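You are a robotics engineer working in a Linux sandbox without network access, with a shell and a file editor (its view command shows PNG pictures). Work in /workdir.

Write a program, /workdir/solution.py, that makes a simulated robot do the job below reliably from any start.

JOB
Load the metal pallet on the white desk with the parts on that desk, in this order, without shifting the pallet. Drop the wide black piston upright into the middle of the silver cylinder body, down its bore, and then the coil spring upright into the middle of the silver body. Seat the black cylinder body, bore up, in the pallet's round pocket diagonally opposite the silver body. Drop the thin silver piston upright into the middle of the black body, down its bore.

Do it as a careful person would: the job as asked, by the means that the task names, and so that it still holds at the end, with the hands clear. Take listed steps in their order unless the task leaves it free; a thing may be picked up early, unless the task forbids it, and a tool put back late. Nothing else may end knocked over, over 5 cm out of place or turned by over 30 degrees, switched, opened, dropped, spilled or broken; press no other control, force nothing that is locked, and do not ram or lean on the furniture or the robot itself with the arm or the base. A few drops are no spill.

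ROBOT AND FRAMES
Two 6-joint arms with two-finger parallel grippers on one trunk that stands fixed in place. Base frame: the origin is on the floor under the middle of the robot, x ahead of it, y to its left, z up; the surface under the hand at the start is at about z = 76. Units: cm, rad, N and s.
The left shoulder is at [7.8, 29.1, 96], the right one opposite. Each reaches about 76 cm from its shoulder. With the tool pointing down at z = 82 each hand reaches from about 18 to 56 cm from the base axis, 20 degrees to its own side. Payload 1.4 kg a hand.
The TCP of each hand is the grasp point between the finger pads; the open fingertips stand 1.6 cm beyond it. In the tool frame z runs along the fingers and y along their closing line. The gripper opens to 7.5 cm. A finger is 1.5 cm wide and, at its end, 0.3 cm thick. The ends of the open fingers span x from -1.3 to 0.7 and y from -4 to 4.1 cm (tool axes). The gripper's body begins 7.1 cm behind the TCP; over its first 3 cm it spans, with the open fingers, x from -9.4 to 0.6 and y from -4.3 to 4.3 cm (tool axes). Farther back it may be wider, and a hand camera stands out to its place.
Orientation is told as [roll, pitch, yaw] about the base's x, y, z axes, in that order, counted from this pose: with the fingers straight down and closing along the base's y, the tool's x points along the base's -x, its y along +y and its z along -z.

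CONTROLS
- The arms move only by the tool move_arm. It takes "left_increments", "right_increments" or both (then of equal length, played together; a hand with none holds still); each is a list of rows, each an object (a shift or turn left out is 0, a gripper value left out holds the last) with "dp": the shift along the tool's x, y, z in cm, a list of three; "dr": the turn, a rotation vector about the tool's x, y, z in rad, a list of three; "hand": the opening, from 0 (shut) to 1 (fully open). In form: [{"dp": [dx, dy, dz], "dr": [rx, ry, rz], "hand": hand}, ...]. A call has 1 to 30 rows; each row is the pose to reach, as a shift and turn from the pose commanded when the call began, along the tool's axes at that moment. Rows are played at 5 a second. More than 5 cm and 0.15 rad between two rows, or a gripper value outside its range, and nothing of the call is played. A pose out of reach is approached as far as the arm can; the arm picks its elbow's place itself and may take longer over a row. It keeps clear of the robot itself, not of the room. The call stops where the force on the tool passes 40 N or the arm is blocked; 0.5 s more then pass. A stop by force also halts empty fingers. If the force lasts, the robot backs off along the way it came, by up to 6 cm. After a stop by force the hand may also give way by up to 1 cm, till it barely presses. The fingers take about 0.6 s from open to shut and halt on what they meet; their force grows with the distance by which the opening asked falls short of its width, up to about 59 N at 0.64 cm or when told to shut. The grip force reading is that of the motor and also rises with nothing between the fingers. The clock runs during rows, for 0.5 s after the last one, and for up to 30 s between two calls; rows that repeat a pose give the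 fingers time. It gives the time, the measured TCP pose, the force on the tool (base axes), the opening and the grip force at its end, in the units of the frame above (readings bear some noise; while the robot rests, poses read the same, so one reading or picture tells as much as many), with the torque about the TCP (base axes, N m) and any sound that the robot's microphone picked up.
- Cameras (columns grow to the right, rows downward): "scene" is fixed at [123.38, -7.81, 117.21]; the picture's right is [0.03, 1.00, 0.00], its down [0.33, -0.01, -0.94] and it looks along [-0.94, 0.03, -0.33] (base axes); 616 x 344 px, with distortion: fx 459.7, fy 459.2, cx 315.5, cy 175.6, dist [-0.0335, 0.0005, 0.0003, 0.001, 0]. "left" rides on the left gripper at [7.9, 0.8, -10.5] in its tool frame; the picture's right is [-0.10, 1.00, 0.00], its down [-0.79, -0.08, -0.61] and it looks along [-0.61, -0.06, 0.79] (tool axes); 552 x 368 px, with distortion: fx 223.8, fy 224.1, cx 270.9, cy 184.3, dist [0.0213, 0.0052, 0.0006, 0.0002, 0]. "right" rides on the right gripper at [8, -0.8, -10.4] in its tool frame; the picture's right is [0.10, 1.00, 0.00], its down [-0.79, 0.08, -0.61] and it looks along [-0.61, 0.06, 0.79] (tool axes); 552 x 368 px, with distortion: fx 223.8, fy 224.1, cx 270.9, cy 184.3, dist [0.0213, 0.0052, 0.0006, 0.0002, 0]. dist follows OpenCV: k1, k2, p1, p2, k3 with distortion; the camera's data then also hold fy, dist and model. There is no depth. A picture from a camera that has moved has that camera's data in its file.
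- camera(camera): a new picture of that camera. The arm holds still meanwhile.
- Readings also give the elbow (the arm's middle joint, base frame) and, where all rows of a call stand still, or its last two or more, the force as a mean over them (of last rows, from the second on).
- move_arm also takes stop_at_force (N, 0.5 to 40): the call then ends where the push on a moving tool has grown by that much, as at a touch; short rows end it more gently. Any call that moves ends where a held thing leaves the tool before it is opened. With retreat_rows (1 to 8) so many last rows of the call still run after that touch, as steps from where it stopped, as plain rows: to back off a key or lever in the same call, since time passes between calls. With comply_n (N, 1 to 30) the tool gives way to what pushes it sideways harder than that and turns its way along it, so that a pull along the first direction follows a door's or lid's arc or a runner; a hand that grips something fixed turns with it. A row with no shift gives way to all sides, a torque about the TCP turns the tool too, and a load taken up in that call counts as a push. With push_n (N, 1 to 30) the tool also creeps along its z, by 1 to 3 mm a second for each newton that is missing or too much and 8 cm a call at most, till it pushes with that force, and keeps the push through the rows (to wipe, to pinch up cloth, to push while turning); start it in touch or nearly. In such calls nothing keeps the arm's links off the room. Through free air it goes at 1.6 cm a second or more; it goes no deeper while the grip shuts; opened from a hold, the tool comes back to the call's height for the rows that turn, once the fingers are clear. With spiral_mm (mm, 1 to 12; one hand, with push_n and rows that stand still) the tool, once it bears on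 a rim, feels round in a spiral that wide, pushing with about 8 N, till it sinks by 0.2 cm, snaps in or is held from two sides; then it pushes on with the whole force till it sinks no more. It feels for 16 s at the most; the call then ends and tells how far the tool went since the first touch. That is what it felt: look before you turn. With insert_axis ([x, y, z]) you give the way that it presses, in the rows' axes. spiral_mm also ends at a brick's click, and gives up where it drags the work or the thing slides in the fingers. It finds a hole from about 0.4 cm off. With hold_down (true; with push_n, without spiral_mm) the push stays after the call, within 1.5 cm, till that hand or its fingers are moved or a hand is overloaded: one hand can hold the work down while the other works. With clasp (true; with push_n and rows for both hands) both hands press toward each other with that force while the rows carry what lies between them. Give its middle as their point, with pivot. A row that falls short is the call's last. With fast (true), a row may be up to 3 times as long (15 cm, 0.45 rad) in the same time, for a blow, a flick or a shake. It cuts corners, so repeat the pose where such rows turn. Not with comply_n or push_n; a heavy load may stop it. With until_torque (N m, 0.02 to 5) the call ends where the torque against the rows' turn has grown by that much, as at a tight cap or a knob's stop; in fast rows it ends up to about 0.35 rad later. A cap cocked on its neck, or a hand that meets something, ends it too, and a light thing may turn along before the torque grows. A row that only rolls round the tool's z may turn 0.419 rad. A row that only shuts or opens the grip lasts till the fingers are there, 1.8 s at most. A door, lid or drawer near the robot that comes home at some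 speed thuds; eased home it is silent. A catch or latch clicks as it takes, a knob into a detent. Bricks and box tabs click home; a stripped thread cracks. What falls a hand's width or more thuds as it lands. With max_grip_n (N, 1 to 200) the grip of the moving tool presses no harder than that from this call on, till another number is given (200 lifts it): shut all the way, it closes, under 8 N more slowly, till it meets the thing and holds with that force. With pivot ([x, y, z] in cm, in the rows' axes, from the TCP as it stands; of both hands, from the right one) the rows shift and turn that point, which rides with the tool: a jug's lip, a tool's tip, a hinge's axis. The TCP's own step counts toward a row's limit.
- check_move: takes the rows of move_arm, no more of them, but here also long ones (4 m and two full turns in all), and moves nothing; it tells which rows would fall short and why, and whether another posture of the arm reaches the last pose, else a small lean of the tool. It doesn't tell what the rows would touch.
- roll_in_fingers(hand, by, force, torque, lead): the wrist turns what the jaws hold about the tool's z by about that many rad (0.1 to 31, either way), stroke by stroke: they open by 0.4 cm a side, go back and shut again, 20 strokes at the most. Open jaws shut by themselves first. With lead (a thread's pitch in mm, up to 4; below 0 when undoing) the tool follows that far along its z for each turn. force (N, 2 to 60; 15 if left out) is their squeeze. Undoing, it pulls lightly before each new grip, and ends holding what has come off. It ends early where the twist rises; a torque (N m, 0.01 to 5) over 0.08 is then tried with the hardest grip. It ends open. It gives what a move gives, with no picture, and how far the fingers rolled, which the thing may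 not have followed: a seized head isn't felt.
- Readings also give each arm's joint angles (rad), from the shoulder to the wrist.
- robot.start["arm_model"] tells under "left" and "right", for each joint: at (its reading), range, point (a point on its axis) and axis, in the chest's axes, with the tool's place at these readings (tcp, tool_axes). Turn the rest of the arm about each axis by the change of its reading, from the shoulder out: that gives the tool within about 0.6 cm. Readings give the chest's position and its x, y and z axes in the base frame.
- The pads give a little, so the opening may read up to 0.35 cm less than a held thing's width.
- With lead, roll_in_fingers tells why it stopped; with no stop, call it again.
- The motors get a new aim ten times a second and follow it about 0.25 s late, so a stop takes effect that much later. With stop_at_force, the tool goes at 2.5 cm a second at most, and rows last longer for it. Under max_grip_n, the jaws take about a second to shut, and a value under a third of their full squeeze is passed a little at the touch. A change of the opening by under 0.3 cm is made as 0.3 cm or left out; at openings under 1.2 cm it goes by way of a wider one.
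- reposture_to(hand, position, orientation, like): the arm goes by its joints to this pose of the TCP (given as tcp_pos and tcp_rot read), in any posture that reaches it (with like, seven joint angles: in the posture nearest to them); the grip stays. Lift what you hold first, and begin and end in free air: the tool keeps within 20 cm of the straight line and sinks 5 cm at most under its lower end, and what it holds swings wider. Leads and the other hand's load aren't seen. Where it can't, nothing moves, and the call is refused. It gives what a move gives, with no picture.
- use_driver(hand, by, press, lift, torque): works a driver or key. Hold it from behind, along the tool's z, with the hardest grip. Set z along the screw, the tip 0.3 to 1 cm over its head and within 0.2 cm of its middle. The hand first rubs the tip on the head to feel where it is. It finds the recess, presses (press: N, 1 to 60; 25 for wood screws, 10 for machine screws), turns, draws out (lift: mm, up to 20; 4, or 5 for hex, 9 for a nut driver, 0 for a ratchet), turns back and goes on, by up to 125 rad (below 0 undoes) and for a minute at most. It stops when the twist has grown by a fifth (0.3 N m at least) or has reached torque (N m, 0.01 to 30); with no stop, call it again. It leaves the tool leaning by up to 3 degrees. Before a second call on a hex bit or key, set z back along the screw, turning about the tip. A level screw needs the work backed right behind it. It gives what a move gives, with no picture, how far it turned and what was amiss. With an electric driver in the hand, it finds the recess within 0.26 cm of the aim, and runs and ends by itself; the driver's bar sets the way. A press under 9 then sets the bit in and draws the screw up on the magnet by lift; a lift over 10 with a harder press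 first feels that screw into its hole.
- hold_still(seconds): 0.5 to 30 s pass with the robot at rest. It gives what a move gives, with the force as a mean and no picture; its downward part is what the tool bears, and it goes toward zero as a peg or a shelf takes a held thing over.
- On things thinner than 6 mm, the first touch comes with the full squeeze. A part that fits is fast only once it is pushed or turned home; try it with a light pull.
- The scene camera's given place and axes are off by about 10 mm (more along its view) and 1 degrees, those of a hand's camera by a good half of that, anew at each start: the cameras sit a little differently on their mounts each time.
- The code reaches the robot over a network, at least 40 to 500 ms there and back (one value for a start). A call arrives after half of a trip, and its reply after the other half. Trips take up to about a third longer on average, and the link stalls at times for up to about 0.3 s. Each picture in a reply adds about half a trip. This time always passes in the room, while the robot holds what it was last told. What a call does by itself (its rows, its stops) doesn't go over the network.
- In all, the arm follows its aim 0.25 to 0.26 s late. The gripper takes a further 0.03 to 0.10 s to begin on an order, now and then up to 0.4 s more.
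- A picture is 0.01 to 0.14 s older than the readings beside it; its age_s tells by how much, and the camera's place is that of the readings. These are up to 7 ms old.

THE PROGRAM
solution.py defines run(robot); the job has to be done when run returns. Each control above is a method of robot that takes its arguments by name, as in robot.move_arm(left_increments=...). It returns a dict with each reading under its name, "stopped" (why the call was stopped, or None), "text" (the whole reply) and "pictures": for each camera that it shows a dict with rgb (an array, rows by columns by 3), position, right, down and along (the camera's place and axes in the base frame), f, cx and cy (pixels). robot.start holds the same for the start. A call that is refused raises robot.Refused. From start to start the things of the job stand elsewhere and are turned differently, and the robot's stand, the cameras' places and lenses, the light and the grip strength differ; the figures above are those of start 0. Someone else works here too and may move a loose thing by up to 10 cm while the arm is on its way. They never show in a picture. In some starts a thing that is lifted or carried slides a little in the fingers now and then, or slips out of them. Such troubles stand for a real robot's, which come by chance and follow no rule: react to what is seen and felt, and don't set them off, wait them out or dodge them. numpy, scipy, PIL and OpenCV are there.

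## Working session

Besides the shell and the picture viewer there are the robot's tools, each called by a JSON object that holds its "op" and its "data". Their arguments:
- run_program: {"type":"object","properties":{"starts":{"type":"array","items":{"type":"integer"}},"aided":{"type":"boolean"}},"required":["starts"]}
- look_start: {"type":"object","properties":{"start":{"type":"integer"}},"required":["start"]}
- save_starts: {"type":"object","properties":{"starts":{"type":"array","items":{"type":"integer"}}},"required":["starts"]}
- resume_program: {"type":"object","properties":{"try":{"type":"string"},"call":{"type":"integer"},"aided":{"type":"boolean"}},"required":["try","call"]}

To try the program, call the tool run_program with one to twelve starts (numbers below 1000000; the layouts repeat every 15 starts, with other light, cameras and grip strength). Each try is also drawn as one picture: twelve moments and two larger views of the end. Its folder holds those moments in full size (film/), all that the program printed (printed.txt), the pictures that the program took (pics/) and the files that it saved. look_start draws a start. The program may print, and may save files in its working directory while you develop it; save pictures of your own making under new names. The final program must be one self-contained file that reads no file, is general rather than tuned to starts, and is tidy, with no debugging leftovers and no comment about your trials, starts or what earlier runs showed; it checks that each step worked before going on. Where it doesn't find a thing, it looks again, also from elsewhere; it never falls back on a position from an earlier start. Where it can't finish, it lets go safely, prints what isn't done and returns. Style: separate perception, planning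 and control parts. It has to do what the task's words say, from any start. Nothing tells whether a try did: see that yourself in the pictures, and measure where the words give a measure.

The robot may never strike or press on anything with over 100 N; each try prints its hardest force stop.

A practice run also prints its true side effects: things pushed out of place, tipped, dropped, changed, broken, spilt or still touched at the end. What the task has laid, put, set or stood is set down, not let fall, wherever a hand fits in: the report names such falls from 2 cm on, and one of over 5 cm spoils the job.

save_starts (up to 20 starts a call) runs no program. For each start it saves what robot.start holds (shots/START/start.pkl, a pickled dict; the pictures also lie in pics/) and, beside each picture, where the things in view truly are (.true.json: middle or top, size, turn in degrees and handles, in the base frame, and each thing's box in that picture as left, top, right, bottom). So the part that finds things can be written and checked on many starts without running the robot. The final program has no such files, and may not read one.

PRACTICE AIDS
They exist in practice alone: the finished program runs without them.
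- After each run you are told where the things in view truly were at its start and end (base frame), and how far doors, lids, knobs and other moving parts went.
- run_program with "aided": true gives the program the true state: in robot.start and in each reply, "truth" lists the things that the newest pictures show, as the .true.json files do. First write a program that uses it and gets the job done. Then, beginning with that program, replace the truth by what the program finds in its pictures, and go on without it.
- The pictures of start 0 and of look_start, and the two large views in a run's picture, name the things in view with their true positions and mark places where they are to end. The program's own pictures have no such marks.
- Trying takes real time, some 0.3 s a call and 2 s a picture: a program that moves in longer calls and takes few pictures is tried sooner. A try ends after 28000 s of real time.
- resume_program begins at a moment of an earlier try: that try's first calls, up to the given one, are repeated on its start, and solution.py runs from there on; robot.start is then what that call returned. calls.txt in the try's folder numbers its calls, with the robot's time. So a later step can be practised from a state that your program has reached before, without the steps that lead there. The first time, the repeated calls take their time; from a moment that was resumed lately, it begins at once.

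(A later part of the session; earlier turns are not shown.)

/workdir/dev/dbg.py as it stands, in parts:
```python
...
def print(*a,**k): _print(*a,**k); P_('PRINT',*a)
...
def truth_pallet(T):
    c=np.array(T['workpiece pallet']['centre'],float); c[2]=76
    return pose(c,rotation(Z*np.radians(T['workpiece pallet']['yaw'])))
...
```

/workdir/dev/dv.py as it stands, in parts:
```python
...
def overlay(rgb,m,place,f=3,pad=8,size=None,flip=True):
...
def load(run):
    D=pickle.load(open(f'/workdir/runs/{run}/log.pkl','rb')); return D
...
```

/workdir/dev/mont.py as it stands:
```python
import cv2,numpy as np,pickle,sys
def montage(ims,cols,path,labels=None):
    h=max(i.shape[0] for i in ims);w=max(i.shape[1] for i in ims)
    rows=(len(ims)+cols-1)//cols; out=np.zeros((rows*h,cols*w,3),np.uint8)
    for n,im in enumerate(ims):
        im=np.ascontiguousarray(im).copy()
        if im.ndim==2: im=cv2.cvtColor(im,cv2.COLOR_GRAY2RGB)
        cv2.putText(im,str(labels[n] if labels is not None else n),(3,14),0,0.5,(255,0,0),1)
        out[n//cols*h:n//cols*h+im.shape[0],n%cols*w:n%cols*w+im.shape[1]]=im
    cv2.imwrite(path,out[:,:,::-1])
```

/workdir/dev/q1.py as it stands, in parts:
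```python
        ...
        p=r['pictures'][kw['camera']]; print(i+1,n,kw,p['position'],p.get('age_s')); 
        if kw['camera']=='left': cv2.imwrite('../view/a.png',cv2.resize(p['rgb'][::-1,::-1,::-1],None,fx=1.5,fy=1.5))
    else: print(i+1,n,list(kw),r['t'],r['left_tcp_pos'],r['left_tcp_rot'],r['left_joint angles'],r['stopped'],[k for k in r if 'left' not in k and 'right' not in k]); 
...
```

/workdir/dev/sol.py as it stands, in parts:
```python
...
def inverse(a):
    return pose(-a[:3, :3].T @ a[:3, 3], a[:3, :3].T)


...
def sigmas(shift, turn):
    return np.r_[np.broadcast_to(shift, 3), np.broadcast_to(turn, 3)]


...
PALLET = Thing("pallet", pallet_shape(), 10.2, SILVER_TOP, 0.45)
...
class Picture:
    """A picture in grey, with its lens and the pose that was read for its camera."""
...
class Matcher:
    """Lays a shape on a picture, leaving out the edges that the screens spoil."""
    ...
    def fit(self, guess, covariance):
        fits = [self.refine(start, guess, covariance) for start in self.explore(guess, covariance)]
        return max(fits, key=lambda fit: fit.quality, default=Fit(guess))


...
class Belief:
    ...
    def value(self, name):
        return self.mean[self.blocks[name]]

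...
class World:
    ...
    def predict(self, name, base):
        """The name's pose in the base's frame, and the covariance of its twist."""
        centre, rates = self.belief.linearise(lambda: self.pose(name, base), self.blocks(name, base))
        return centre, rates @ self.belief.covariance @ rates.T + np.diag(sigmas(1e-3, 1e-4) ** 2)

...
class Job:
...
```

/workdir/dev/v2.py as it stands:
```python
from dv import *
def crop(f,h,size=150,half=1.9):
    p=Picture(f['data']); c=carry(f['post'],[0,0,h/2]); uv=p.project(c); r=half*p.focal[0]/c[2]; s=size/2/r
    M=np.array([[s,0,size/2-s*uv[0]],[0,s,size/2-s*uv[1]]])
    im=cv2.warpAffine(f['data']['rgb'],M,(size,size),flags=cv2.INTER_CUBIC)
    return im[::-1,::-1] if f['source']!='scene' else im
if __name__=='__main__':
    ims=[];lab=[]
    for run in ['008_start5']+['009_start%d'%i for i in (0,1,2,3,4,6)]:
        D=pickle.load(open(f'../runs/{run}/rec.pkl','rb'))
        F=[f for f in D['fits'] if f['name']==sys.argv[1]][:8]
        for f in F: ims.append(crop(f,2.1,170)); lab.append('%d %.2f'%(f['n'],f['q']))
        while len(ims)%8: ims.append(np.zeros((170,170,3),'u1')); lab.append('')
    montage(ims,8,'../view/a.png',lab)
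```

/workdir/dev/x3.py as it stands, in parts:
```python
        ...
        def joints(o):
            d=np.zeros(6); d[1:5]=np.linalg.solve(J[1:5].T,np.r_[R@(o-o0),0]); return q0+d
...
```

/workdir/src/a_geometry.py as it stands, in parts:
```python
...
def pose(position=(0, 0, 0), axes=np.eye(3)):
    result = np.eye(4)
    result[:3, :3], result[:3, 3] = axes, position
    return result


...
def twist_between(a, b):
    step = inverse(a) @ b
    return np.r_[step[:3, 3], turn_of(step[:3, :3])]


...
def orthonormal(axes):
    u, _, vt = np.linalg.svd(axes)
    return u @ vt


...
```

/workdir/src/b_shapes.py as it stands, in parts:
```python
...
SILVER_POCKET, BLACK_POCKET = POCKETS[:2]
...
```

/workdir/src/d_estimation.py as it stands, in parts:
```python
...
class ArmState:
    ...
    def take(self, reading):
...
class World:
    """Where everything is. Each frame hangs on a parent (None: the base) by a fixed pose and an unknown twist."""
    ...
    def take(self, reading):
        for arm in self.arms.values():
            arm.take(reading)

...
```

```bash
cd /workdir/runs; grep -v sight 015_start10/log.txt | awk -F'[][]' '$2>=126 && $2<=140' | cut -c1-150; echo; grep -v sight 015_start9/log.txt | awk -F'[][]' '$2>=133 && $2<=146' | cut -c1-150; echo;  grep -v sight 016_start1/log.txt | awk -F'[][]' '$2>=88 && $2<=110' | cut -c1-150; cd ../dev; cat > q4.py <<'E'
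from dv import *
import glob
for run in sorted(glob.glob('../runs/01[56]_*')):
    D=pickle.load(open(f'{run}/rec.pkl','rb')); w=World(D['start']); out=[]
    for i,(n,kw,r) in enumerate(D['rec']):
        if n!='camera': w.take(r); continue
        s=kw['camera']
        if s=='scene': continue
        d=r['pictures'][s]; cam=pose(d['position'],orthonormal(np.array([d['right'],d['down'],d['along']]).T))
        t=twist_between(w.arms[s].read_pose@w.frames[s,'camera'][1],cam); out.append((i+1,np.linalg.norm(t[:3])*10,np.linalg.norm(t[3:])*1000,w.arms[s].joints[2]))
    out=np.array(out); print(run[8:],np.median(out[:,1:3],axis=0).round(2),[tuple(o.round(1).tolist()) for o in out if o[1]>0.6 or o[2]>3])
print(d['right'],d['position'])
E
python q4.py
```

```text
[126] l thin silver q 0.71 sup 47 inn [-0.1  0.1  0.1 -4.1  1.2] held [ 1.49 -0.02  2.46] ax [-0.68  0.01 -0.74] err [ 0.2 -0.7 -0.5] tilt 1/1
[127]    go n 13 z 86.31 foot [-6.2 -0.5 18.3] w 0.66 err [-0.3  0.2 -0.2] tilt 6/6
[128] l thin silver q 0.68 sup 47 inn [-0.1  0.  -0.  -2.1  3.1] held [ 1.5  -0.02  2.46] ax [-0.68  0.01 -0.73] err [-0.2  0.1  0.3] tilt 6/6
[129]    go n 3 z 85.27 foot [-4.5 -0.9  7.8] w 0.66 err [ 0.1  0.2 -0.7] tilt 6/6
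[130] l thin silver q 0.69 sup 22 inn [-0.1  0.1  0.   4.   9.4] held [ 1.5  -0.02  2.45] ax [-0.68  0.01 -0.73] err [ 0.1  0.2 -0.4] tilt 6/6
[131]    go n 8 z 84.51 foot [-5.6 -2.   0.2] w 0.66 err [-0.2 -0.3 -0.3] tilt 6/6
[132]    go n 8 z 84.43 foot [-3.2 -0.4 -0.6] w 0.66 err [-0.3  0.2 -0.1] tilt 6/6
[133] TRUTH narrow-bore cylinder body [59.4, 8.1, 80.6] -> [59.2, 8.2, 81.0] tilt 13
[133]    go n 8 z 83.83 foot [-4.3 -0.4 -6.6] w 0.66 err [-0.1 -0.5 -0.1] tilt 7/7
[134]    go n 2 z 83.89 foot [-3.9 -0.4 -6. ] w 0.66 err [-0.8 -0.6  0.4] tilt 7/7
[134] FEEL True
[135]    go n 3 z 83.90 foot [-3.8 -0.5 -5.8] w 1.64 err [-0.7  0.2 12.6] tilt 0/7
[135] width 1.6 -> 1.64 0.1
[136]    go n 2 z 83.98
[137]    go n 3 z 84.28
[137] width 0 -> 0.0 18.4
[138]    go n 3 z 84.25
[138] width 1.6 -> 1.6 0.0
[139]    go n 6 z 87.51
[140]    go n 8 z 91.74

[133] l thin silver q 0.82 sup 42 inn [ 0.1 -0.1  0.  -5.9 -5.1] held [1.6  0.   2.31] ax [-0.8   0.   -0.59] err [-0.8  0.9  0.2] tilt 5/4
[134]    go n 4 z 84.69 foot [-4.2  2.2  4.7] w 0.64 err [-0.7  0.4  0.1] tilt 6/5
[135] l thin silver q 0.74 sup 20 inn [-0.   0.   0.  -2.5 -0.8] held [1.59 0.01 2.31] ax [-0.8   0.   -0.59] err [-0.8  0.4  0.1] tilt 6/5
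[136]    go n 2 z 84.95 foot [-3.4 -0.9  7.3] w 0.64 err [-0.4  0.4  1.7] tilt 6/5
[137]    go n 8 z 84.29 foot [-5.7 -0.5  0.7] w 0.64 err [-1.1 -0.3  0. ] tilt 6/5
[138]    go n 8 z 84.19 foot [-2.5 -0.1 -0.2] w 0.64 err [-1.1  0.8  0.2] tilt 6/5
[139] TRUTH narrow-bore cylinder body [64.9, 2.5, 80.6] -> [64.8, 2.7, 80.9] tilt 11
[139]    go n 8 z 83.51 foot [-4.3  0.2 -7.2] w 0.64 err [-1.3  0.6  0.1] tilt 7/6
[140] TRUTH narrow-bore cylinder body [64.8, 2.7, 80.9] -> [64.9, 2.6, 80.6] tilt 0
[140]    go n 2 z 83.70 foot [-2.4  0.6 -5.3] w 0.64 err [-0.5  0.2  0.1] tilt 7/6
[140] FEEL True
[141]    go n 3 z 83.72 foot [-2.4  0.6 -5.1] w 1.63 err [-0.5  1.2 13.3] tilt 0/6
[141] width 1.6 -> 1.63 0.1
[142]    go n 2 z 83.88
[143]    go n 3 z 83.89
[143] width 0 -> 0.0 22.4
[144]    go n 3 z 83.91
[144] width 1.6 -> 1.6 0.0
[145]    go n 7 z 87.22
[146]    go n 9 z 91.93

[88] TRUTH wide piston [112.0, -2.8, 83.1] -> [65.3, -21.1, 80.8] tilt 0
[88] TRUTH thin piston [111.6, -6.8, 83.1] -> [63.4, -5.4, 77.0] tilt 0
[88] TRUTH thin piston [111.6, -6.8, 83.1] -> [108.0, -3.3, 83.1] tilt 0
[88] TRUTH wide piston [112.0, -2.8, 83.1] -> [110.2, -1.1, 83.1] tilt 0
[88] TRUTH thin piston [111.6, -6.8, 83.1] -> [109.8, -5.0, 83.1] tilt 0
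[88]    go n 7 z 78.44 pad [-2.1 -1.9 18.8]
[89] r black cylin q 0.83 sup 59 inn [-2.1 -1.3 -0.8 -0.8  2.3] err [ 5.1  3.  -0.6] tilt 0/0
[90] TRUTH wide piston [110.2, -1.1, 83.1] -> [65.3, -21.1, 80.8] tilt 0
[90] TRUTH thin piston [109.8, -5.0, 83.1] -> [63.4, -5.4, 77.0] tilt 0
[90] TRUTH thin piston [109.8, -5.0, 83.1] -> [108.0, -3.3, 83.1] tilt 0
[90]    go n 2 z 78.50 pad [-0.4 -0.5 19.4]
[91] TRUTH wide piston [110.2, -1.1, 83.1] -> [65.3, -21.1, 80.8] tilt 0
[91] TRUTH thin piston [109.8, -5.0, 83.1] -> [63.4, -5.4, 77.0] tilt 0
[91] TRUTH thin piston [109.8, -5.0, 83.1] -> [108.0, -3.3, 83.1] tilt 0
[91] TRUTH wide piston [110.2, -1.1, 83.1] -> [112.0, -2.8, 83.1] tilt 0
[91]    go n 3 z 78.40 pad [ 0.4 -0.6 18.5]
[91] width 0 -> 3.92 20.9
[92] r black cylin q 0.83 sup 39 inn [-1.1 -1.   0.3 -0.3 -0.7] held [1.49 0.03 1.93] ax [-0.81 -0.01 -0.58] err [ 3.3  2.3 -0.5] tilt 0/0
[93] TRUTH wide piston [112.0, -2.8, 83.1] -> [65.3, -21.1, 80.8] tilt 0
[93] TRUTH thin piston [109.8, -5.0, 83.1] -> [63.4, -5.4, 77.0] tilt 0
[93] TRUTH thin piston [109.8, -5.0, 83.1] -> [108.0, -3.3, 83.1] tilt 0
[93] TRUTH wide piston [112.0, -2.8, 83.1] -> [110.2, -1.1, 83.1] tilt 0
[93]    go n 4 z 79.38 foot [ 42.5  97.9 -30.4] w 3.92 err [3.4 3.4 0.8] tilt 0/1
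[94] r pallet q 0.33 sup 25 inn [ 0.5 -1.1  1.5 -1.1  2.1]
[94] r black cylin q 0.79 sup 39 inn [-0.5 -0.4  0.2  4.1 -8.1] held [1.5  0.03 1.89] ax [-0.81 -0.01 -0.59] err [ 2.1  2.1 -0.1] tilt 0/0
[95] TRUTH wide piston [112.0, -2.8, 83.1] -> [65.3, -21.1, 80.8] tilt 0
[95] TRUTH thin piston [111.6, -6.8, 83.1] -> [63.4, -5.4, 77.0] tilt 0
[95] TRUTH thin piston [111.6, -6.8, 83.1] -> [108.0, -3.3, 83.1] tilt 0
[95] TRUTH thin piston [111.6, -6.8, 83.1] -> [109.8, -5.0, 83.1] tilt 0
[95] TRUTH wide piston [112.0, -2.8, 83.1] -> [110.2, -1.1, 83.1] tilt 0
[95]    go n 14 z 85.71 foot [-2.4  1.5 32.8] w 3.92 err [2.9 1.9 0.4] tilt 2/2
[96] r black cylin q 0.73 sup 43 inn [ -0.2  -0.2   1.2  27.2 -73.6] held [1.41 0.02 1.8 ] ax [-0.76  0.   -0.65] err [1.7 1.5 0.7] tilt 2/2
[97] TRUTH wide piston [112.0, -2.8, 83.1] -> [65.3, -21.1, 80.8] tilt 0
[97] TRUTH thin piston [111.6, -6.8, 83.1] -> [63.4, -5.4, 77.0] tilt 0
[97] TRUTH thin piston [111.6, -6.8, 83.1] -> [108.0, -3.3, 83.1] tilt 0
[97] TRUTH thin piston [111.6, -6.8, 83.1] -> [109.8, -5.0, 83.1] tilt 0
[97] TRUTH wide piston [112.0, -2.8, 83.1] -> [110.2, -1.1, 83.1] tilt 0
[97]    go n 6 z 83.28 foot [-4.8 -0.9  9.4] w 3.92 err [ 1.5  0.8 -0. ] tilt 7/2
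[98] r black cylin q 0.74 sup 44 inn [ 0.2  0.  -0.9 -3.3 40.1] held [1.47 0.02 1.88] ax [-0.79 -0.01 -0.62] err [ 2.2  0.8 -0.3] tilt 7/4
[99] TRUTH wide piston [112.0, -2.8, 83.1] -> [65.3, -21.1, 80.8] tilt 0
[99] TRUTH thin piston [111.6, -6.8, 83.1] -> [63.4, -5.4, 77.0] tilt 0
[99] TRUTH thin piston [111.6, -6.8, 83.1] -> [108.0, -3.3, 83.1] tilt 0
[99] TRUTH thin piston [111.6, -6.8, 83.1] -> [109.8, -5.0, 83.1] tilt 0
[99] TRUTH wide piston [112.0, -2.8, 83.1] -> [110.2, -1.1, 83.1] tilt 0
[99]    go n 8 z 82.40 foot [-4.8  1.1 -0.4] w 3.92 err [ 2.3  1.6 -0.8] tilt 7/5
[100] TRUTH wide piston [112.0, -2.8, 83.1] -> [65.3, -21.1, 80.8] tilt 0
[100] TRUTH thin piston [111.6, -6.8, 83.1] -> [63.4, -5.4, 77.0] tilt 0
[100] TRUTH thin piston [111.6, -6.8, 83.1] -> [108.0, -3.3, 83.1] tilt 0
[100] TRUTH thin piston [111.6, -6.8, 83.1] -> [109.8, -5.0, 83.1] tilt 0
[100] TRUTH wide piston [112.0, -2.8, 83.1] -> [110.2, -1.1, 83.1] tilt 0
[100]    go n 8 z 82.35 foot [-3.8 -0.  -0.9] w 3.92 err [ 1.7 -0.2 -1.4] tilt 7/5
[101] TRUTH wide piston [112.0, -2.8, 83.1] -> [65.4, -21.1, 80.8] tilt 0
[101] TRUTH thin piston [111.6, -6.8, 83.1] -> [63.4, -5.4, 77.0] tilt 0
[101] TRUTH thin piston [111.6, -6.8, 83.1] -> [108.0, -3.3, 83.1] tilt 0
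[101] TRUTH thin piston [111.6, -6.8, 83.1] -> [109.8, -5.0, 83.1] tilt 0
[101] TRUTH wide piston [112.0, -2.8, 83.1] -> [110.2, -1.1, 83.1] tilt 0
[101]    go n 8 z 82.39 foot [ 0.   0.  -0.5] w 3.92 err [2.3 0.1 0.1] tilt 7/5
[102] TRUTH wide piston [112.0, -2.8, 83.1] -> [65.4, -21.1, 80.8] tilt 0
[102] TRUTH thin piston [111.6, -6.8, 83.1] -> [63.4, -5.4, 77.0] tilt 0
[102] TRUTH thin piston [111.6, -6.8, 83.1] -> [108.0, -3.3, 83.1] tilt 0
[102] TRUTH thin piston [111.6, -6.8, 83.1] -> [109.8, -5.0, 83.1] tilt 0
[102] TRUTH wide piston [112.0, -2.8, 83.1] -> [110.2, -1.1, 83.1] tilt 0
[102]    go n 8 z 82.19 foot [ 1.9 -0.  -2.5] w 3.92 err [2.  0.7 0.1] tilt 7/5
[103] TRUTH wide piston [112.0, -2.8, 83.1] -> [65.3, -21.1, 80.8] tilt 0
[103] TRUTH thin piston [111.6, -6.8, 83.1] -> [63.4, -5.4, 77.0] tilt 0
[103] TRUTH thin piston [111.6, -6.8, 83.1] -> [108.0, -3.3, 83.1] tilt 0
[103] TRUTH thin piston [111.6, -6.8, 83.1] -> [109.8, -5.0, 83.1] tilt 0
[103] TRUTH wide piston [112.0, -2.8, 83.1] -> [110.2, -1.1, 83.1] tilt 0
[103]    go n 8 z 82.10 foot [ 1.9 -0.1 -3.4] w 3.92 err [2.2 0.7 0.2] tilt 7/5
[104] TRUTH wide piston [112.0, -2.8, 83.1] -> [65.4, -21.1, 80.8] tilt 0
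[104] TRUTH thin piston [111.6, -6.8, 83.1] -> [63.4, -5.4, 77.0] tilt 0
[104] TRUTH thin piston [111.6, -6.8, 83.1] -> [108.0, -3.3, 83.1] tilt 0
[104] TRUTH thin piston [111.6, -6.8, 83.1] -> [109.8, -5.0, 83.1] tilt 0
[104] TRUTH wide piston [112.0, -2.8, 83.1] -> [110.2, -1.1, 83.1] tilt 0
[104]    go n 8 z 82.07 foot [ 2.5  0.1 -3.7] w 3.92 err [ 1.7  1.  -0.1] tilt 8/6
[105] TRUTH wide piston [112.0, -2.8, 83.1] -> [65.4, -21.1, 80.8] tilt 0
[105] TRUTH thin piston [111.6, -6.8, 83.1] -> [63.4, -5.4, 77.0] tilt 0
[105] TRUTH thin piston [111.6, -6.8, 83.1] -> [108.0, -3.3, 83.1] tilt 0
[105] TRUTH thin piston [111.6, -6.8, 83.1] -> [109.8, -5.0, 83.1] tilt 0
[105] TRUTH wide piston [112.0, -2.8, 83.1] -> [110.2, -1.1, 83.1] tilt 0
[105]    go n 8 z 82.00 foot [ 3.2 -0.8 -4.5] w 3.92 err [ 2.8  0.4 -0.9] tilt 8/6
[106] TRUTH wide piston [112.0, -2.8, 83.1] -> [65.4, -21.1, 80.8] tilt 0
[106] TRUTH thin piston [111.6, -6.8, 83.1] -> [63.4, -5.4, 77.0] tilt 0
[106] TRUTH thin piston [111.6, -6.8, 83.1] -> [108.0, -3.3, 83.1] tilt 0
[106] TRUTH thin piston [111.6, -6.8, 83.1] -> [109.8, -5.0, 83.1] tilt 0
[106] TRUTH wide piston [112.0, -2.8, 83.1] -> [110.2, -1.1, 83.1] tilt 0
[106]    go n 2 z 82.18 foot [ 2.6 -0.8 -2.7] w 3.92 err [ 3.2  1.3 -0.1] tilt 8/6
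[106] FEEL True
[107] TRUTH wide piston [112.0, -2.8, 83.1] -> [65.4, -21.1, 80.8] tilt 0
[107] TRUTH thin piston [111.6, -6.8, 83.1] -> [63.4, -5.4, 77.0] tilt 0
[107] TRUTH thin piston [111.6, -6.8, 83.1] -> [108.0, -3.3, 83.1] tilt 0
[107] TRUTH thin piston [111.6, -6.8, 83.1] -> [109.8, -5.0, 83.1] tilt 0
[107] TRUTH wide piston [112.0, -2.8, 83.1] -> [110.2, -1.1, 83.1] tilt 0
[107]    go n 3 z 82.20 foot [ 2.4 -0.8 -2.5] w 4.81 err [3.  1.2 3.1] tilt 0/6
[107] width 4.8 -> 4.81 0.1
[108] TRUTH wide piston [112.0, -2.8, 83.1] -> [65.4, -21.1, 80.8] tilt 0
[108] TRUTH thin piston [111.6, -6.8, 83.1] -> [63.4, -5.4, 77.0] tilt 0
[108] TRUTH thin piston [111.6, -6.8, 83.1] -> [108.0, -3.3, 83.1] tilt 0
[108] TRUTH thin piston [111.6, -6.8, 83.1] -> [109.8, -5.0, 83.1] tilt 0
[108] TRUTH wide piston [112.0, -2.8, 83.1] -> [110.2, -1.1, 83.1] tilt 0
[108]    go n 2 z 82.68 pad [ 7.  -1.3 25.9]
[109] TRUTH wide piston [112.0, -2.8, 83.1] -> [65.4, -21.1, 80.8] tilt 0
[109] TRUTH thin piston [111.6, -6.8, 83.1] -> [63.4, -5.4, 77.0] tilt 0
[109] TRUTH thin piston [111.6, -6.8, 83.1] -> [108.0, -3.3, 83.1] tilt 0
[109] TRUTH thin piston [111.6, -6.8, 83.1] -> [109.8, -5.0, 83.1] tilt 0
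[109] TRUTH wide piston [112.0, -2.8, 83.1] -> [110.2, -1.1, 83.1] tilt 0
[109]    go n 3 z 82.67 pad [ 7.  -1.4 25.8]
[109] width 4.8 -> 4.81 0.1
[110] TRUTH wide piston [112.0, -2.8, 83.1] -> [65.4, -21.1, 80.8] tilt 0
[110] TRUTH thin piston [111.6, -6.8, 83.1] -> [63.4, -5.4, 77.0] tilt 0
[110] TRUTH thin piston [111.6, -6.8, 83.1] -> [108.0, -3.3, 83.1] tilt 0
[110] TRUTH thin piston [111.6, -6.8, 83.1] -> [109.8, -5.0, 83.1] tilt 0
[110] TRUTH wide piston [112.0, -2.8, 83.1] -> [110.2, -1.1, 83.1] tilt 0
[110]    go n 6 z 86.76
015_start10 [0.58 1.9 ] [(6.0, 0.8, 1.3, 0.5), (8.0, 0.6, 2.5, 0.8), (15.0, 0.9, 3.0, 0.7), (17.0, 0.6, 1.1, 0.8), (21.0, 0.7, 1.7, 0.6), (25.0, 0.6, 1.8, 1.9), (35.0, 0.8, 1.9, 1.9), (37.0, 0.9, 2.0, 1.1), (39.0, 0.8, 2.6, 1.2), (52.0, 0.7, 2.8, 0.6), (62.0, 0.7, 2.7, 1.9), (65.0, 0.8, 1.9, 1.9), (98.0, 0.8, 1.3, 1.3), (112.0, 0.6, 1.7, 0.8), (114.0, 0.9, 2.2, 1.1), (117.0, 1.0, 1.7, 2.0), (126.0, 0.8, 2.2, 2.0), (128.0, 0.6, 1.2, 1.2), (130.0, 0.7, 1.3, 1.2), (141.0, 0.7, 1.2, 0.7)]
015_start11 [0.55 1.4 ] [(15.0, 0.8, 1.5, 0.5), (19.0, 0.8, 0.6, 0.8), (21.0, 0.7, 1.9, 1.1), (24.0, 0.9, 2.5, 2.1), (28.0, 0.6, 1.8, 2.2), (32.0, 1.0, 1.6, 2.2), (34.0, 0.7, 1.1, 2.2), (38.0, 0.6, 2.7, 1.1), (55.0, 1.1, 2.7, 2.0), (57.0, 0.9, 1.0, 2.0), (61.0, 0.7, 1.2, 2.1), (63.0, 1.0, 2.0, 2.0), (128.0, 0.6, 1.5, 2.2), (132.0, 0.7, 1.3, 2.2), (134.0, 0.6, 0.8, 2.2), (136.0, 0.8, 3.2, 2.2)]
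015_start12 [0.99 1.78] [(13.0, 1.1, 2.7, 0.8), (15.0, 1.5, 1.5, 0.7), (19.0, 1.4, 2.2, 0.8), (21.0, 0.9, 2.4, 1.0), (24.0, 2.0, 1.6, 2.0), (26.0, 1.7, 0.9, 2.0), (28.0, 1.5, 1.6, 2.0), (31.0, 1.7, 1.9, 2.0), (33.0, 1.5, 2.2, 2.0), (35.0, 1.0, 2.7, 1.1), (37.0, 1.0, 1.5, 1.2), (49.0, 0.9, 2.5, 0.6), (51.0, 0.8, 0.9, 0.6), (54.0, 1.4, 1.1, 1.6), (56.0, 1.2, 2.0, 1.7), (58.0, 1.3, 1.7, 1.7), (60.0, 1.4, 1.0, 1.7), (62.0, 1.3, 2.3, 1.7), (64.0, 1.1, 1.1, 1.1), (66.0, 1.3, 3.2, 1.1), (79.0, 0.8, 2.1, 0.6), (82.0, 1.3, 1.4, 0.7), (84.0, 1.4, 1.6, 0.8), (86.0, 0.9, 2.0, 0.7), (88.0, 1.1, 2.1, 0.9), (92.0, 1.1, 1.1, 0.6), (99.0, 0.8, 2.5, 1.4), (111.0, 0.9, 1.9, 0.7), (113.0, 1.3, 0.4, 0.8), (115.0, 1.6, 1.4, 0.8), (117.0, 0.9, 2.4, 0.9), (124.0, 0.6, 1.9, 2.0), (127.0, 0.6, 1.7, 0.8), (129.0, 0.8, 2.1, 0.8)]
015_start13 [0.89 1.36] [(4.0, 0.8, 2.7, 0.6), (8.0, 1.1, 2.5, 0.5), (10.0, 0.6, 2.7, 1.2), (13.0, 0.7, 1.7, 1.1), (15.0, 1.2, 1.9, 1.1), (19.0, 1.1, 1.3, 1.8), (24.0, 1.5, 2.1, 2.2), (26.0, 1.1, 1.7, 2.3), (29.0, 1.3, 1.0, 2.3), (31.0, 0.9, 1.7, 2.3), (33.0, 1.0, 1.2, 2.3), (35.0, 1.0, 1.7, 1.7), (37.0, 0.9, 0.8, 1.8), (50.0, 0.8, 1.3, 1.3), (53.0, 1.3, 1.7, 1.9), (55.0, 1.1, 1.2, 1.9), (57.0, 0.9, 1.5, 2.0), (60.0, 1.1, 1.5, 2.0), (62.0, 1.2, 0.4, 1.9), (64.0, 1.0, 0.8, 1.9), (66.0, 1.1, 1.5, 1.9), (79.0, 0.7, 1.3, 0.6), (83.0, 0.6, 0.9, 1.5), (85.0, 0.9, 1.3, 1.6), (94.0, 0.8, 1.8, 1.2), (96.0, 0.6, 1.2, 1.3), (109.0, 0.6, 1.4, 0.7), (111.0, 0.8, 0.8, 1.1), (115.0, 1.6, 2.3, 1.7), (117.0, 1.2, 0.8, 1.7), (119.0, 1.1, 1.8, 1.7), (122.0, 1.0, 1.3, 1.8), (124.0, 1.2, 1.4, 1.7), (126.0, 0.8, 1.3, 1.3), (128.0, 1.1, 1.3, 1.3)]
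015_start14 [0.77 1.54] [(4.0, 0.6, 1.5, 0.7), (8.0, 1.0, 1.7, 0.6), (10.0, 1.0, 1.6, 0.9), (15.0, 1.0, 1.7, 0.7), (17.0, 1.0, 0.6, 0.8), (19.0, 1.1, 1.7, 1.0), (21.0, 1.0, 1.9, 0.7), (24.0, 1.0, 1.3, 1.6), (28.0, 1.0, 1.4, 0.6), (31.0, 0.7, 1.7, 1.2), (33.0, 0.8, 0.6, 2.0), (35.0, 1.6, 1.8, 2.1), (37.0, 1.0, 0.9, 2.1), (42.0, 1.5, 2.4, 2.1), (44.0, 1.0, 0.5, 1.1), (46.0, 1.0, 1.3, 1.1), (58.0, 0.7, 1.8, 0.7), (60.0, 1.8, 2.1, 0.5), (63.0, 1.1, 0.3, 1.6), (65.0, 0.8, 0.8, 1.7), (67.0, 0.9, 0.8, 1.7), (70.0, 0.9, 1.0, 1.7), (72.0, 1.4, 1.5, 1.7), (74.0, 0.7, 0.6, 1.2), (76.0, 0.9, 1.5, 1.2), (85.0, 0.8, 2.5, 0.7), (88.0, 0.6, 0.7, 0.4), (93.0, 0.6, 1.9, 1.2), (95.0, 0.7, 1.8, 1.2), (98.0, 0.7, 1.5, 1.2), (102.0, 0.7, 2.1, 1.2), (104.0, 0.9, 1.4, 1.2), (124.0, 0.8, 1.2, 1.9), (126.0, 0.7, 1.4, 1.9), (133.0, 0.7, 2.1, 1.1)]
015_start7 [0.68 1.65] [(8.0, 0.3, 3.3, 0.5), (13.0, 0.6, 1.4, 0.7), (15.0, 1.4, 1.4, 0.6), (19.0, 1.5, 1.2, 1.4), (21.0, 1.3, 1.1, 1.0), (24.0, 1.3, 1.6, 1.8), (26.0, 1.4, 1.1, 1.9), (31.0, 1.2, 0.9, 1.0), (34.0, 1.4, 1.2, 2.1), (36.0, 1.2, 0.8, 2.2), (38.0, 1.3, 0.7, 2.2), (42.0, 0.9, 1.4, 2.2), (44.0, 1.3, 2.0, 2.2), (46.0, 1.0, 1.8, 1.4), (48.0, 1.0, 1.5, 1.4), (60.0, 1.0, 1.6, 0.6), (62.0, 0.7, 0.6, 1.3), (65.0, 1.1, 1.7, 2.1), (67.0, 1.2, 2.3, 2.1), (69.0, 1.2, 1.3, 2.1), (72.0, 1.5, 0.2, 2.1), (74.0, 1.0, 2.8, 2.1), (76.0, 1.2, 1.2, 1.7), (78.0, 0.9, 1.1, 1.7), (89.0, 0.8, 0.9, 0.6), (91.0, 1.2, 1.6, 0.7), (95.0, 0.3, 4.0, 1.6), (101.0, 0.3, 3.6, 1.7), (105.0, 0.3, 3.6, 1.2), (124.0, 0.1, 3.2, 2.0), (126.0, 0.5, 3.2, 2.0), (128.0, 0.7, 3.0, 2.1), (132.0, 0.4, 3.6, 2.1), (134.0, 0.3, 3.2, 1.1)]
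015_start8 [0.47 1.42] [(4.0, 0.8, 3.7, 0.5), (8.0, 0.9, 2.4, 0.7), (15.0, 1.1, 1.2, 1.2), (21.0, 0.7, 1.8, 1.0), (48.0, 0.7, 1.3, 1.0), (55.0, 1.6, 5.4, 0.5), (59.0, 0.7, 1.6, 2.3), (61.0, 0.7, 2.1, 2.3), (67.0, 0.6, 1.4, 2.3), (89.0, 0.7, 1.5, 1.4), (91.0, 0.9, 1.9, 1.5), (97.0, 0.7, 1.8, 1.2), (99.0, 0.8, 2.0, 1.3), (111.0, 0.8, 2.0, 0.7), (117.0, 0.9, 1.2, 1.3)]
015_start9 [0.79 1.75] [(8.0, 0.7, 2.2, 0.6), (10.0, 0.7, 2.0, 0.5), (13.0, 0.8, 2.8, 0.8), (15.0, 1.5, 2.0, 0.6), (17.0, 0.8, 1.5, 0.7), (19.0, 1.0, 1.6, 1.1), (24.0, 1.2, 1.0, 2.1), (28.0, 0.7, 2.1, 1.3), (31.0, 1.9, 3.0, 1.9), (33.0, 0.9, 2.0, 1.9), (35.0, 1.3, 1.8, 1.9), (37.0, 1.3, 1.3, 1.9), (39.0, 1.4, 1.4, 1.9), (41.0, 1.2, 2.4, 1.1), (43.0, 1.1, 1.3, 1.1), (55.0, 1.0, 1.3, 0.6), (57.0, 1.1, 2.1, 0.6), (60.0, 0.8, 2.0, 1.1), (62.0, 1.5, 1.2, 1.2), (64.0, 1.1, 2.0, 1.2), (67.0, 1.7, 0.6, 1.2), (69.0, 1.2, 0.4, 1.2), (71.0, 1.2, 1.7, 1.1), (73.0, 1.0, 1.1, 1.2), (83.0, 1.1, 0.4, 0.6), (85.0, 1.6, 1.4, 0.5), (89.0, 0.7, 1.7, 1.7), (91.0, 0.1, 3.9, 1.7), (99.0, 0.7, 1.3, 1.7), (118.0, 0.7, 1.8, 1.3), (121.0, 0.8, 2.6, 2.2), (125.0, 0.5, 3.1, 2.3), (131.0, 0.6, 1.9, 2.3), (133.0, 0.7, 1.2, 1.0), (147.0, 0.8, 2.4, 0.5)]
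016_start0 [0.88 1.36] [(4.0, 0.8, 1.3, 0.6), (8.0, 1.1, 0.9, 0.7), (13.0, 0.9, 1.5, 0.8), (15.0, 1.1, 1.9, 0.6), (17.0, 0.8, 2.7, 0.4), (19.0, 1.1, 1.7, 1.3), (21.0, 1.0, 0.8, 1.2), (24.0, 1.1, 1.3, 2.0), (26.0, 1.3, 0.6, 2.1), (28.0, 1.4, 1.0, 2.1), (30.0, 1.3, 1.0, 2.1), (32.0, 1.2, 1.1, 2.1), (34.0, 1.0, 1.6, 1.3), (36.0, 1.1, 1.3, 1.3), (48.0, 0.6, 1.8, 0.7), (50.0, 0.9, 1.1, 0.8), (53.0, 1.2, 2.3, 1.3), (55.0, 1.3, 2.2, 1.4), (60.0, 0.8, 2.2, 0.8), (63.0, 1.4, 1.1, 1.7), (65.0, 1.5, 2.1, 1.7), (67.0, 1.3, 1.5, 1.7), (69.0, 1.3, 2.2, 1.8), (71.0, 1.3, 1.6, 1.7), (73.0, 1.1, 1.4, 1.2), (75.0, 1.3, 2.4, 1.2), (85.0, 0.9, 1.8, 0.7), (93.0, 0.6, 2.4, 1.3), (102.0, 0.9, 0.5, 1.2), (116.0, 1.1, 0.6, 0.6), (118.0, 0.9, 1.3, 0.6), (121.0, 0.7, 1.3, 1.5), (125.0, 0.7, 1.2, 1.6), (131.0, 0.8, 1.9, 1.3), (133.0, 0.7, 2.1, 1.3), (145.0, 0.6, 1.2, 0.5)]
016_start1 [1.01 2.04] [(4.0, 0.7, 2.0, 0.8), (8.0, 0.7, 2.0, 0.6), (11.0, 0.7, 2.1, 0.6), (13.0, 1.3, 2.5, 0.7), (17.0, 0.7, 2.2, 1.1), (19.0, 0.8, 1.2, 0.8), (22.0, 1.2, 2.7, 1.4), (24.0, 1.2, 3.1, 1.5), (28.0, 1.1, 1.3, 1.5), (31.0, 1.0, 2.2, 1.5), (33.0, 1.3, 2.3, 1.5), (35.0, 0.7, 2.2, 1.1), (37.0, 1.0, 2.0, 1.2), (52.0, 0.6, 2.2, 0.5), (55.0, 1.1, 2.0, 1.4), (57.0, 1.2, 1.4, 1.4), (59.0, 0.9, 1.5, 1.4), (62.0, 1.2, 2.0, 1.5), (64.0, 0.7, 1.8, 1.5), (66.0, 1.0, 1.6, 1.2), (68.0, 1.0, 3.1, 1.2), (81.0, 0.8, 1.7, 0.7), (84.0, 1.4, 1.6, 0.8), (86.0, 3.6, 6.1, 0.8), (89.0, 1.3, 2.5, 0.7), (92.0, 1.3, 2.4, 0.8), (94.0, 1.3, 1.3, 0.7), (96.0, 1.0, 2.8, 1.0), (98.0, 1.0, 3.4, 0.9), (112.0, 0.6, 2.5, 0.8), (114.0, 0.6, 2.0, 0.6), (117.0, 1.3, 2.8, 1.4), (119.0, 1.4, 2.4, 1.4), (121.0, 1.1, 1.4, 1.5), (123.0, 1.2, 1.5, 1.5), (125.0, 1.3, 1.6, 1.5), (127.0, 0.9, 2.3, 1.0), (129.0, 1.3, 1.9, 1.0), (142.0, 1.0, 0.9, 0.7)]
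016_start2 [1.18 1.36] [(4.0, 1.0, 1.1, 0.7), (8.0, 0.9, 1.8, 0.7), (10.0, 0.7, 1.4, 0.7), (13.0, 1.1, 2.0, 0.7), (15.0, 2.0, 2.4, 0.6), (19.0, 1.3, 1.6, 1.1), (21.0, 1.0, 2.1, 1.2), (24.0, 1.9, 1.5, 2.0), (26.0, 1.8, 1.8, 2.1), (28.0, 1.5, 1.2, 2.1), (32.0, 1.5, 1.5, 2.1), (34.0, 1.9, 1.1, 2.1), (36.0, 1.5, 1.9, 1.2), (38.0, 1.4, 1.6, 1.2), (51.0, 1.3, 0.7, 0.6), (53.0, 0.9, 1.2, 0.5), (56.0, 1.3, 1.1, 1.6), (58.0, 1.2, 1.1, 1.7), (60.0, 1.5, 1.2, 1.7), (62.0, 1.4, 1.1, 1.7), (64.0, 1.1, 2.1, 1.7), (66.0, 1.0, 1.7, 1.2), (68.0, 1.3, 1.5, 1.1), (79.0, 1.3, 1.4, 0.7), (82.0, 0.6, 1.6, 0.6), (85.0, 1.4, 1.7, 1.5), (87.0, 1.1, 1.5, 1.5), (89.0, 1.1, 0.9, 1.5), (91.0, 0.8, 0.7, 1.5), (93.0, 1.5, 2.1, 1.5), (95.0, 0.9, 0.7, 1.0), (97.0, 1.0, 1.2, 1.0), (111.0, 0.9, 1.6, 1.2), (114.0, 1.2, 0.2, 2.2), (116.0, 0.6, 1.3, 2.3), (118.0, 1.2, 1.9, 2.3), (120.0, 1.1, 2.4, 2.3), (122.0, 1.2, 1.3, 2.3), (124.0, 0.8, 0.9, 1.0), (126.0, 1.2, 1.2, 1.0), (137.0, 1.2, 0.8, 0.6)]
016_start3 [1.38 1.78] [(8.0, 0.7, 2.5, 0.8), (13.0, 1.0, 2.3, 0.8), (15.0, 1.7, 2.7, 0.8), (17.0, 1.1, 0.8, 0.8), (19.0, 0.9, 1.4, 0.7), (21.0, 1.5, 1.8, 0.7), (24.0, 1.7, 2.1, 1.3), (26.0, 1.8, 1.4, 1.4), (28.0, 1.8, 2.4, 1.4), (33.0, 1.8, 2.1, 1.4), (35.0, 1.5, 1.3, 1.4), (37.0, 1.4, 1.6, 1.0), (39.0, 1.3, 1.9, 1.0), (51.0, 1.1, 1.8, 0.7), (53.0, 1.1, 1.2, 0.7), (56.0, 1.3, 1.6, 2.0), (58.0, 1.7, 1.8, 2.0), (60.0, 1.6, 2.9, 2.0), (63.0, 1.7, 2.0, 2.0), (65.0, 1.4, 2.2, 2.0), (67.0, 1.4, 1.2, 0.9), (69.0, 1.5, 1.4, 0.9), (78.0, 1.1, 1.9, 0.7), (81.0, 1.2, 1.5, 0.4)]
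016_start4 [1.   2.34] [(8.0, 0.7, 0.8, 0.5), (10.0, 0.6, 1.1, 0.9), (13.0, 2.0, 3.7, 0.7), (15.0, 1.6, 3.4, 0.8), (17.0, 1.3, 3.4, 0.6), (19.0, 1.4, 3.8, 0.8), (21.0, 1.3, 4.0, 1.2), (24.0, 2.3, 4.5, 2.1), (26.0, 1.6, 4.2, 2.1), (28.0, 2.1, 5.5, 2.2), (30.0, 2.2, 3.9, 2.2), (32.0, 2.1, 3.1, 2.1), (34.0, 1.8, 2.5, 1.1), (36.0, 1.8, 3.1, 1.1), (49.0, 1.5, 2.6, 0.7), (51.0, 1.2, 2.7, 1.3), (54.0, 1.6, 3.1, 2.1), (56.0, 1.9, 4.1, 2.1), (58.0, 1.9, 3.8, 2.2), (60.0, 2.1, 3.8, 2.2), (62.0, 1.9, 3.9, 2.2), (64.0, 1.9, 3.3, 1.2), (66.0, 1.9, 3.9, 1.2), (76.0, 1.4, 4.4, 0.7), (82.0, 0.7, 1.4, 0.6), (84.0, 0.6, 2.0, 0.6), (86.0, 0.8, 0.9, 0.6), (94.0, 0.8, 1.1, 1.2), (111.0, 0.7, 0.6, 1.7)]
016_start5 [0.83 2.02] [(8.0, 0.6, 2.6, 0.6), (10.0, 0.6, 3.0, 1.1), (13.0, 1.1, 2.0, 0.9), (15.0, 1.5, 1.3, 1.0), (19.0, 1.2, 1.6, 1.7), (21.0, 1.2, 1.5, 0.8), (24.0, 1.5, 1.7, 1.5), (26.0, 1.4, 1.8, 1.6), (28.0, 1.5, 1.5, 1.6), (30.0, 1.1, 2.1, 1.6), (32.0, 1.1, 2.2, 1.6), (34.0, 0.6, 2.0, 1.7), (36.0, 0.8, 1.3, 1.7), (49.0, 1.1, 0.7, 1.7), (52.0, 1.4, 2.5, 2.3), (54.0, 1.1, 2.4, 2.3), (56.0, 1.1, 1.6, 2.4), (59.0, 1.2, 1.0, 2.4), (61.0, 1.6, 1.6, 2.3), (63.0, 0.9, 1.8, 1.8), (65.0, 1.1, 1.4, 1.8), (76.0, 0.8, 1.1, 0.6), (78.0, 1.0, 2.1, 0.8), (84.0, 0.6, 2.7, 1.7), (88.0, 0.6, 2.8, 1.7), (90.0, 0.7, 2.7, 1.7), (94.0, 0.6, 4.0, 1.2), (112.0, 0.9, 0.7, 1.2), (114.0, 0.8, 2.3, 1.3), (116.0, 0.6, 1.3, 1.3), (119.0, 0.8, 2.9, 1.3), (121.0, 0.9, 3.4, 1.3), (123.0, 0.8, 2.1, 1.2)]
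[ 0.617  0.787 -0.004] [41.89  7.93 98.18]
```

```bash
cd /workdir/dev; cat > rp.py <<'E'
from dv import *
import sol
class Stop(BaseException): pass
class Replay:
    class Refused(Exception): pass
    def __init__(s,run,until):
        s.D=pickle.load(open(f'/workdir/runs/{run}/rec.pkl','rb')); s.start=s.D['start']; s.n=0; s.until=until
    def __getattr__(s,name):
        def f(**kw):
            if s.n>=s.until: raise Stop()
            n,k,r=s.D['rec'][s.n]; s.n+=1
            assert n==name,(s.n,n,name)
            return r
        return f
def replay(run,until):
    r=Replay(run,until); job=Job(r)
    try: job.run()
    except Stop: pass
    return r,job
E
cat > q5.py <<'E'
from rp import *
r,job=replay('016_start3',80)
w=job.world; d=r.D['rec'][80][2]['pictures']['left']; cam=('left','camera')
g,S=w.predict(PALLET,cam); print('sig',np.sqrt(np.diag(S))*sigmas(10,1000))
m=Matcher(Picture(d),PALLET.shape)
for k in (2,8,30):
    f=m.fit(g,k*S); print(k,f.quality,twist_between(g,f.pose)*sigmas(10,1000), twist_between(inverse(g),inverse(f.pose))*sigmas(10,1000))
f=m.fit(g,S+np.diag(sigmas(1,.03)**2)); print(f.quality,twist_between(g,f.pose)*sigmas(10,1000), twist_between(inverse(g),inverse(f.pose))*sigmas(10,1000))
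for s in ('left','right'):
    for b in ('offset','sag','tip'): print(s,b,w.belief.value((s,b))*1000)
print(w.arms['left'].torque)
for f in r.D['fits']:
    if f['source']=='left' and f['name']=='pallet': print(f['n'],round(f['q'],2))
cv2.imwrite('../view/a.png',overlay(d['rgb'],m,g,pad=30)[...,::-1])
E
python q5.py
```

```text
sig [0.854 0.713 0.884 2.665 2.94  2.185]
2 0.05913756851420061 [-1.451 -0.312  2.524  1.557  3.188 -0.14 ] [-0.061 -1.974 -0.053  1.888  1.703  2.48 ]
8 0.07755687125208287 [-0.308  2.405  3.83   5.175  4.126 -4.701] [ 0.023 -2.005  1.764  0.876  7.487  3.013]
30 0.10066436799016425 [  8.279  -2.121 -10.385  -4.754  -8.605   3.79 ] [-3.657  9.896  0.355 -4.881 -7.726 -5.244]
0.7455782141677202 [ 27.53   19.768 -41.727  59.593 -86.407  -5.686] [   0.6     24.559   -1.239 -104.692    9.462   -0.156]
left offset [ 16.59   -4.889 -17.948 -45.844  31.673 -32.802]
left sag [ 0.     0.912  0.664  6.878 13.82  11.996]
left tip [-46.438  17.351 -46.599  -0.44   -1.575   0.469]
right offset [-18.553   2.67  -10.829 -32.414 -23.37   29.787]
right sag [ 0.     0.071  1.659  6.134 10.259 11.999]
right tip [  2.564  56.891 -81.678   1.155  -2.016  -0.023]
[ 0.    12.272  4.957  0.325  0.013 -0.   ]
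4 0.82
6 0.85
8 0.76
10 0.84
81 0.07
```

```bash
cd /workdir/runs/016_start3; ls . film; python -c "
import cv2,glob
for f in sorted(glob.glob('film/*')): print(f,cv2.imread(f).shape)
"
```

```text
.:
calls.txt
film
film.png
log.txt
pics
printed.txt
rec.pkl
solution.py

film:
00_0s.png
01_9s.png
02_21s.png
03_40s.png
04_73s.png
05_86s.png
06_99s.png
07_111s.png
08_123s.png
09_151s.png
10_170s.png
11_183s.png
film/00_0s.png (400, 640, 3)
film/01_9s.png (400, 640, 3)
film/02_21s.png (400, 640, 3)
film/03_40s.png (400, 640, 3)
film/04_73s.png (400, 640, 3)
film/05_86s.png (400, 640, 3)
film/06_99s.png (400, 640, 3)
film/07_111s.png (400, 640, 3)
film/08_123s.png (400, 640, 3)
film/09_151s.png (400, 640, 3)
film/10_170s.png (400, 640, 3)
film/11_183s.png (400, 640, 3)
```

View /workdir/runs/016_start3/film.png

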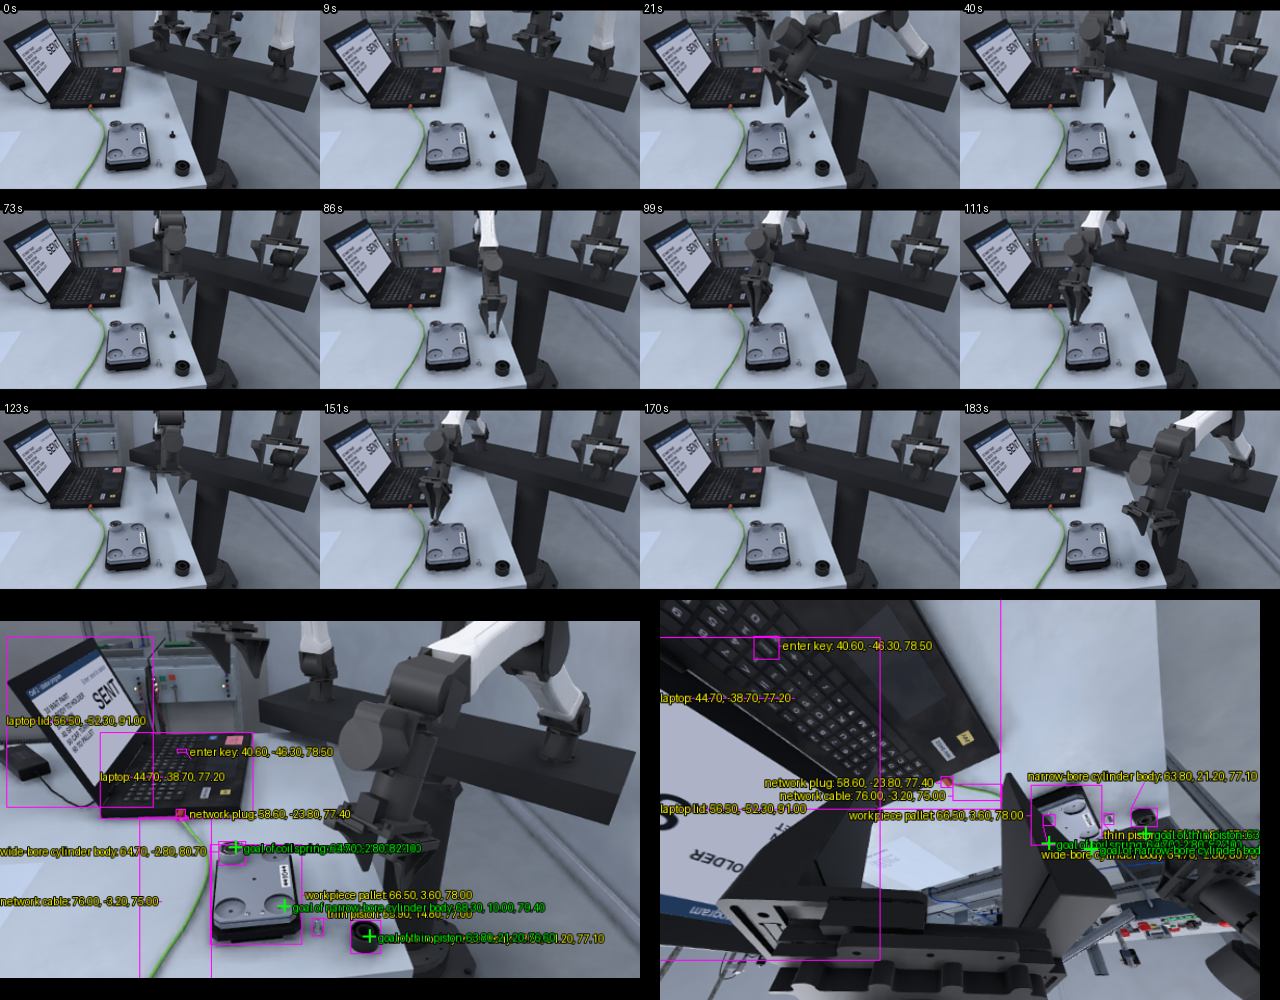

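```bash
cd /workdir/dev; cat >> q5.py <<'E'
print('----')
P=truth_pallet(r.D['start']['truth'])
fs=[(x['n'],x['pose'],x['data']) for x in r.D['fits'] if x['source']=='left' and x['name']=='pallet' and x['q']>.5]+[(81,f.pose,d)]
for n,p,dd in fs:
    rd=Picture(dd).read_pose; t=twist_between(rd,P@inverse(p)); print(n,t*sigmas(10,1000),r.D['rec'][n-2][2]['left_joint angles'],dd['age_s'])
print([ (n,r.D['rec'][n][2]['t']) for n in (78,79,82)], list(r.D['rec'][80][2]))
print(r.D['rec'][80][2]['text'][:300])
E
python q5.py | sed -n '/----/,$p'; sed -n 78,84p ../runs/016_start3/calls.txt | cut -c1-120
```

```text
----
78 165.2 s camera
79 170.5 s move_arm
80 173.9 s move_arm
81 174.0 s camera
82 178.2 s camera
83 182.7 s move_armTraceback (most recent call last):
  File "/workdir/dev/q5.py", line 17, in <module>
    fs=[(x['n'],x['pose'],x['data']) for x in r.D['fits'] if x['source']=='left' and x['name']=='pallet' and x['q']>.5]+[(81,f.pose,d)]
                                                                                                                             ^^^^^^
AttributeError: 'dict' object has no attribute 'pose'
```

```bash
cd /workdir/dev; sed -i 's/^for f in r.D\[.fits.\]:/for f_ in []:/' q5.py; python q5.py | sed -n '/----/,$p'
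```

```text
----
4 [ -6.328  -0.011  -6.4   -55.834  -1.959  41.666] [0.426, 0.798, 0.0, 0.658, 1.192, 1.576, 0.016] 0.081
6 [ -2.667  -4.139  -9.963 -65.117 -12.639   7.235] [0.574, 1.0, 0.0, 0.546, 1.15, 1.901, 0.618] 0.107
8 [ -4.041   1.917  -2.735 -27.343   4.867  69.906] [0.237, 0.895, 0.0, 0.757, 1.044, 1.196, -0.541] 0.092
10 [ -4.111  -0.568  -6.967 -58.275   1.664  41.141] [0.407, 1.019, 0.0, 0.759, 0.744, 1.548, 0.033] 0.1
81 [  -1.062   18.029   -9.637 -166.097    8.429   41.385] [0.15, 1.222, 0.0, 0.421, 1.218, 1.541, 0.047] 0.089
[(78, 170.5), (79, 173.9), (82, 182.7)] ['stopped', 'text', 'taken', 'truth', 'pictures']
taken
```

```bash
cd /workdir/dev; cat > q6.py <<'E'
from dv import *
import glob,re
from v2 import crop
ims=[];lab=[]
for run in sorted(glob.glob('../runs/01[56]_*')):
    L=open(run+'/log.txt').read(); D=pickle.load(open(run+'/rec.pkl','rb'))
    ns=[int(m) for m in re.findall(r'\[(\d+)\] ===== (?:coil|black)',L)]
    if len(ns)<2: continue
    for n in ns:
        f=[f for f in D['fits'] if f['n']==n and f['name']=='pallet'][0]; f=dict(f); f['post']=f['post']@pose([*SILVER_POCKET,5.55])
        im=crop(f,0,150,1.4).astype(float); ims.append((255*(im/255)**0.6).astype('u1')); lab.append(run[-2:])
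montage(ims,8,'../view/a.png',lab)
E
python q6.py
```

```text
(no output)
```

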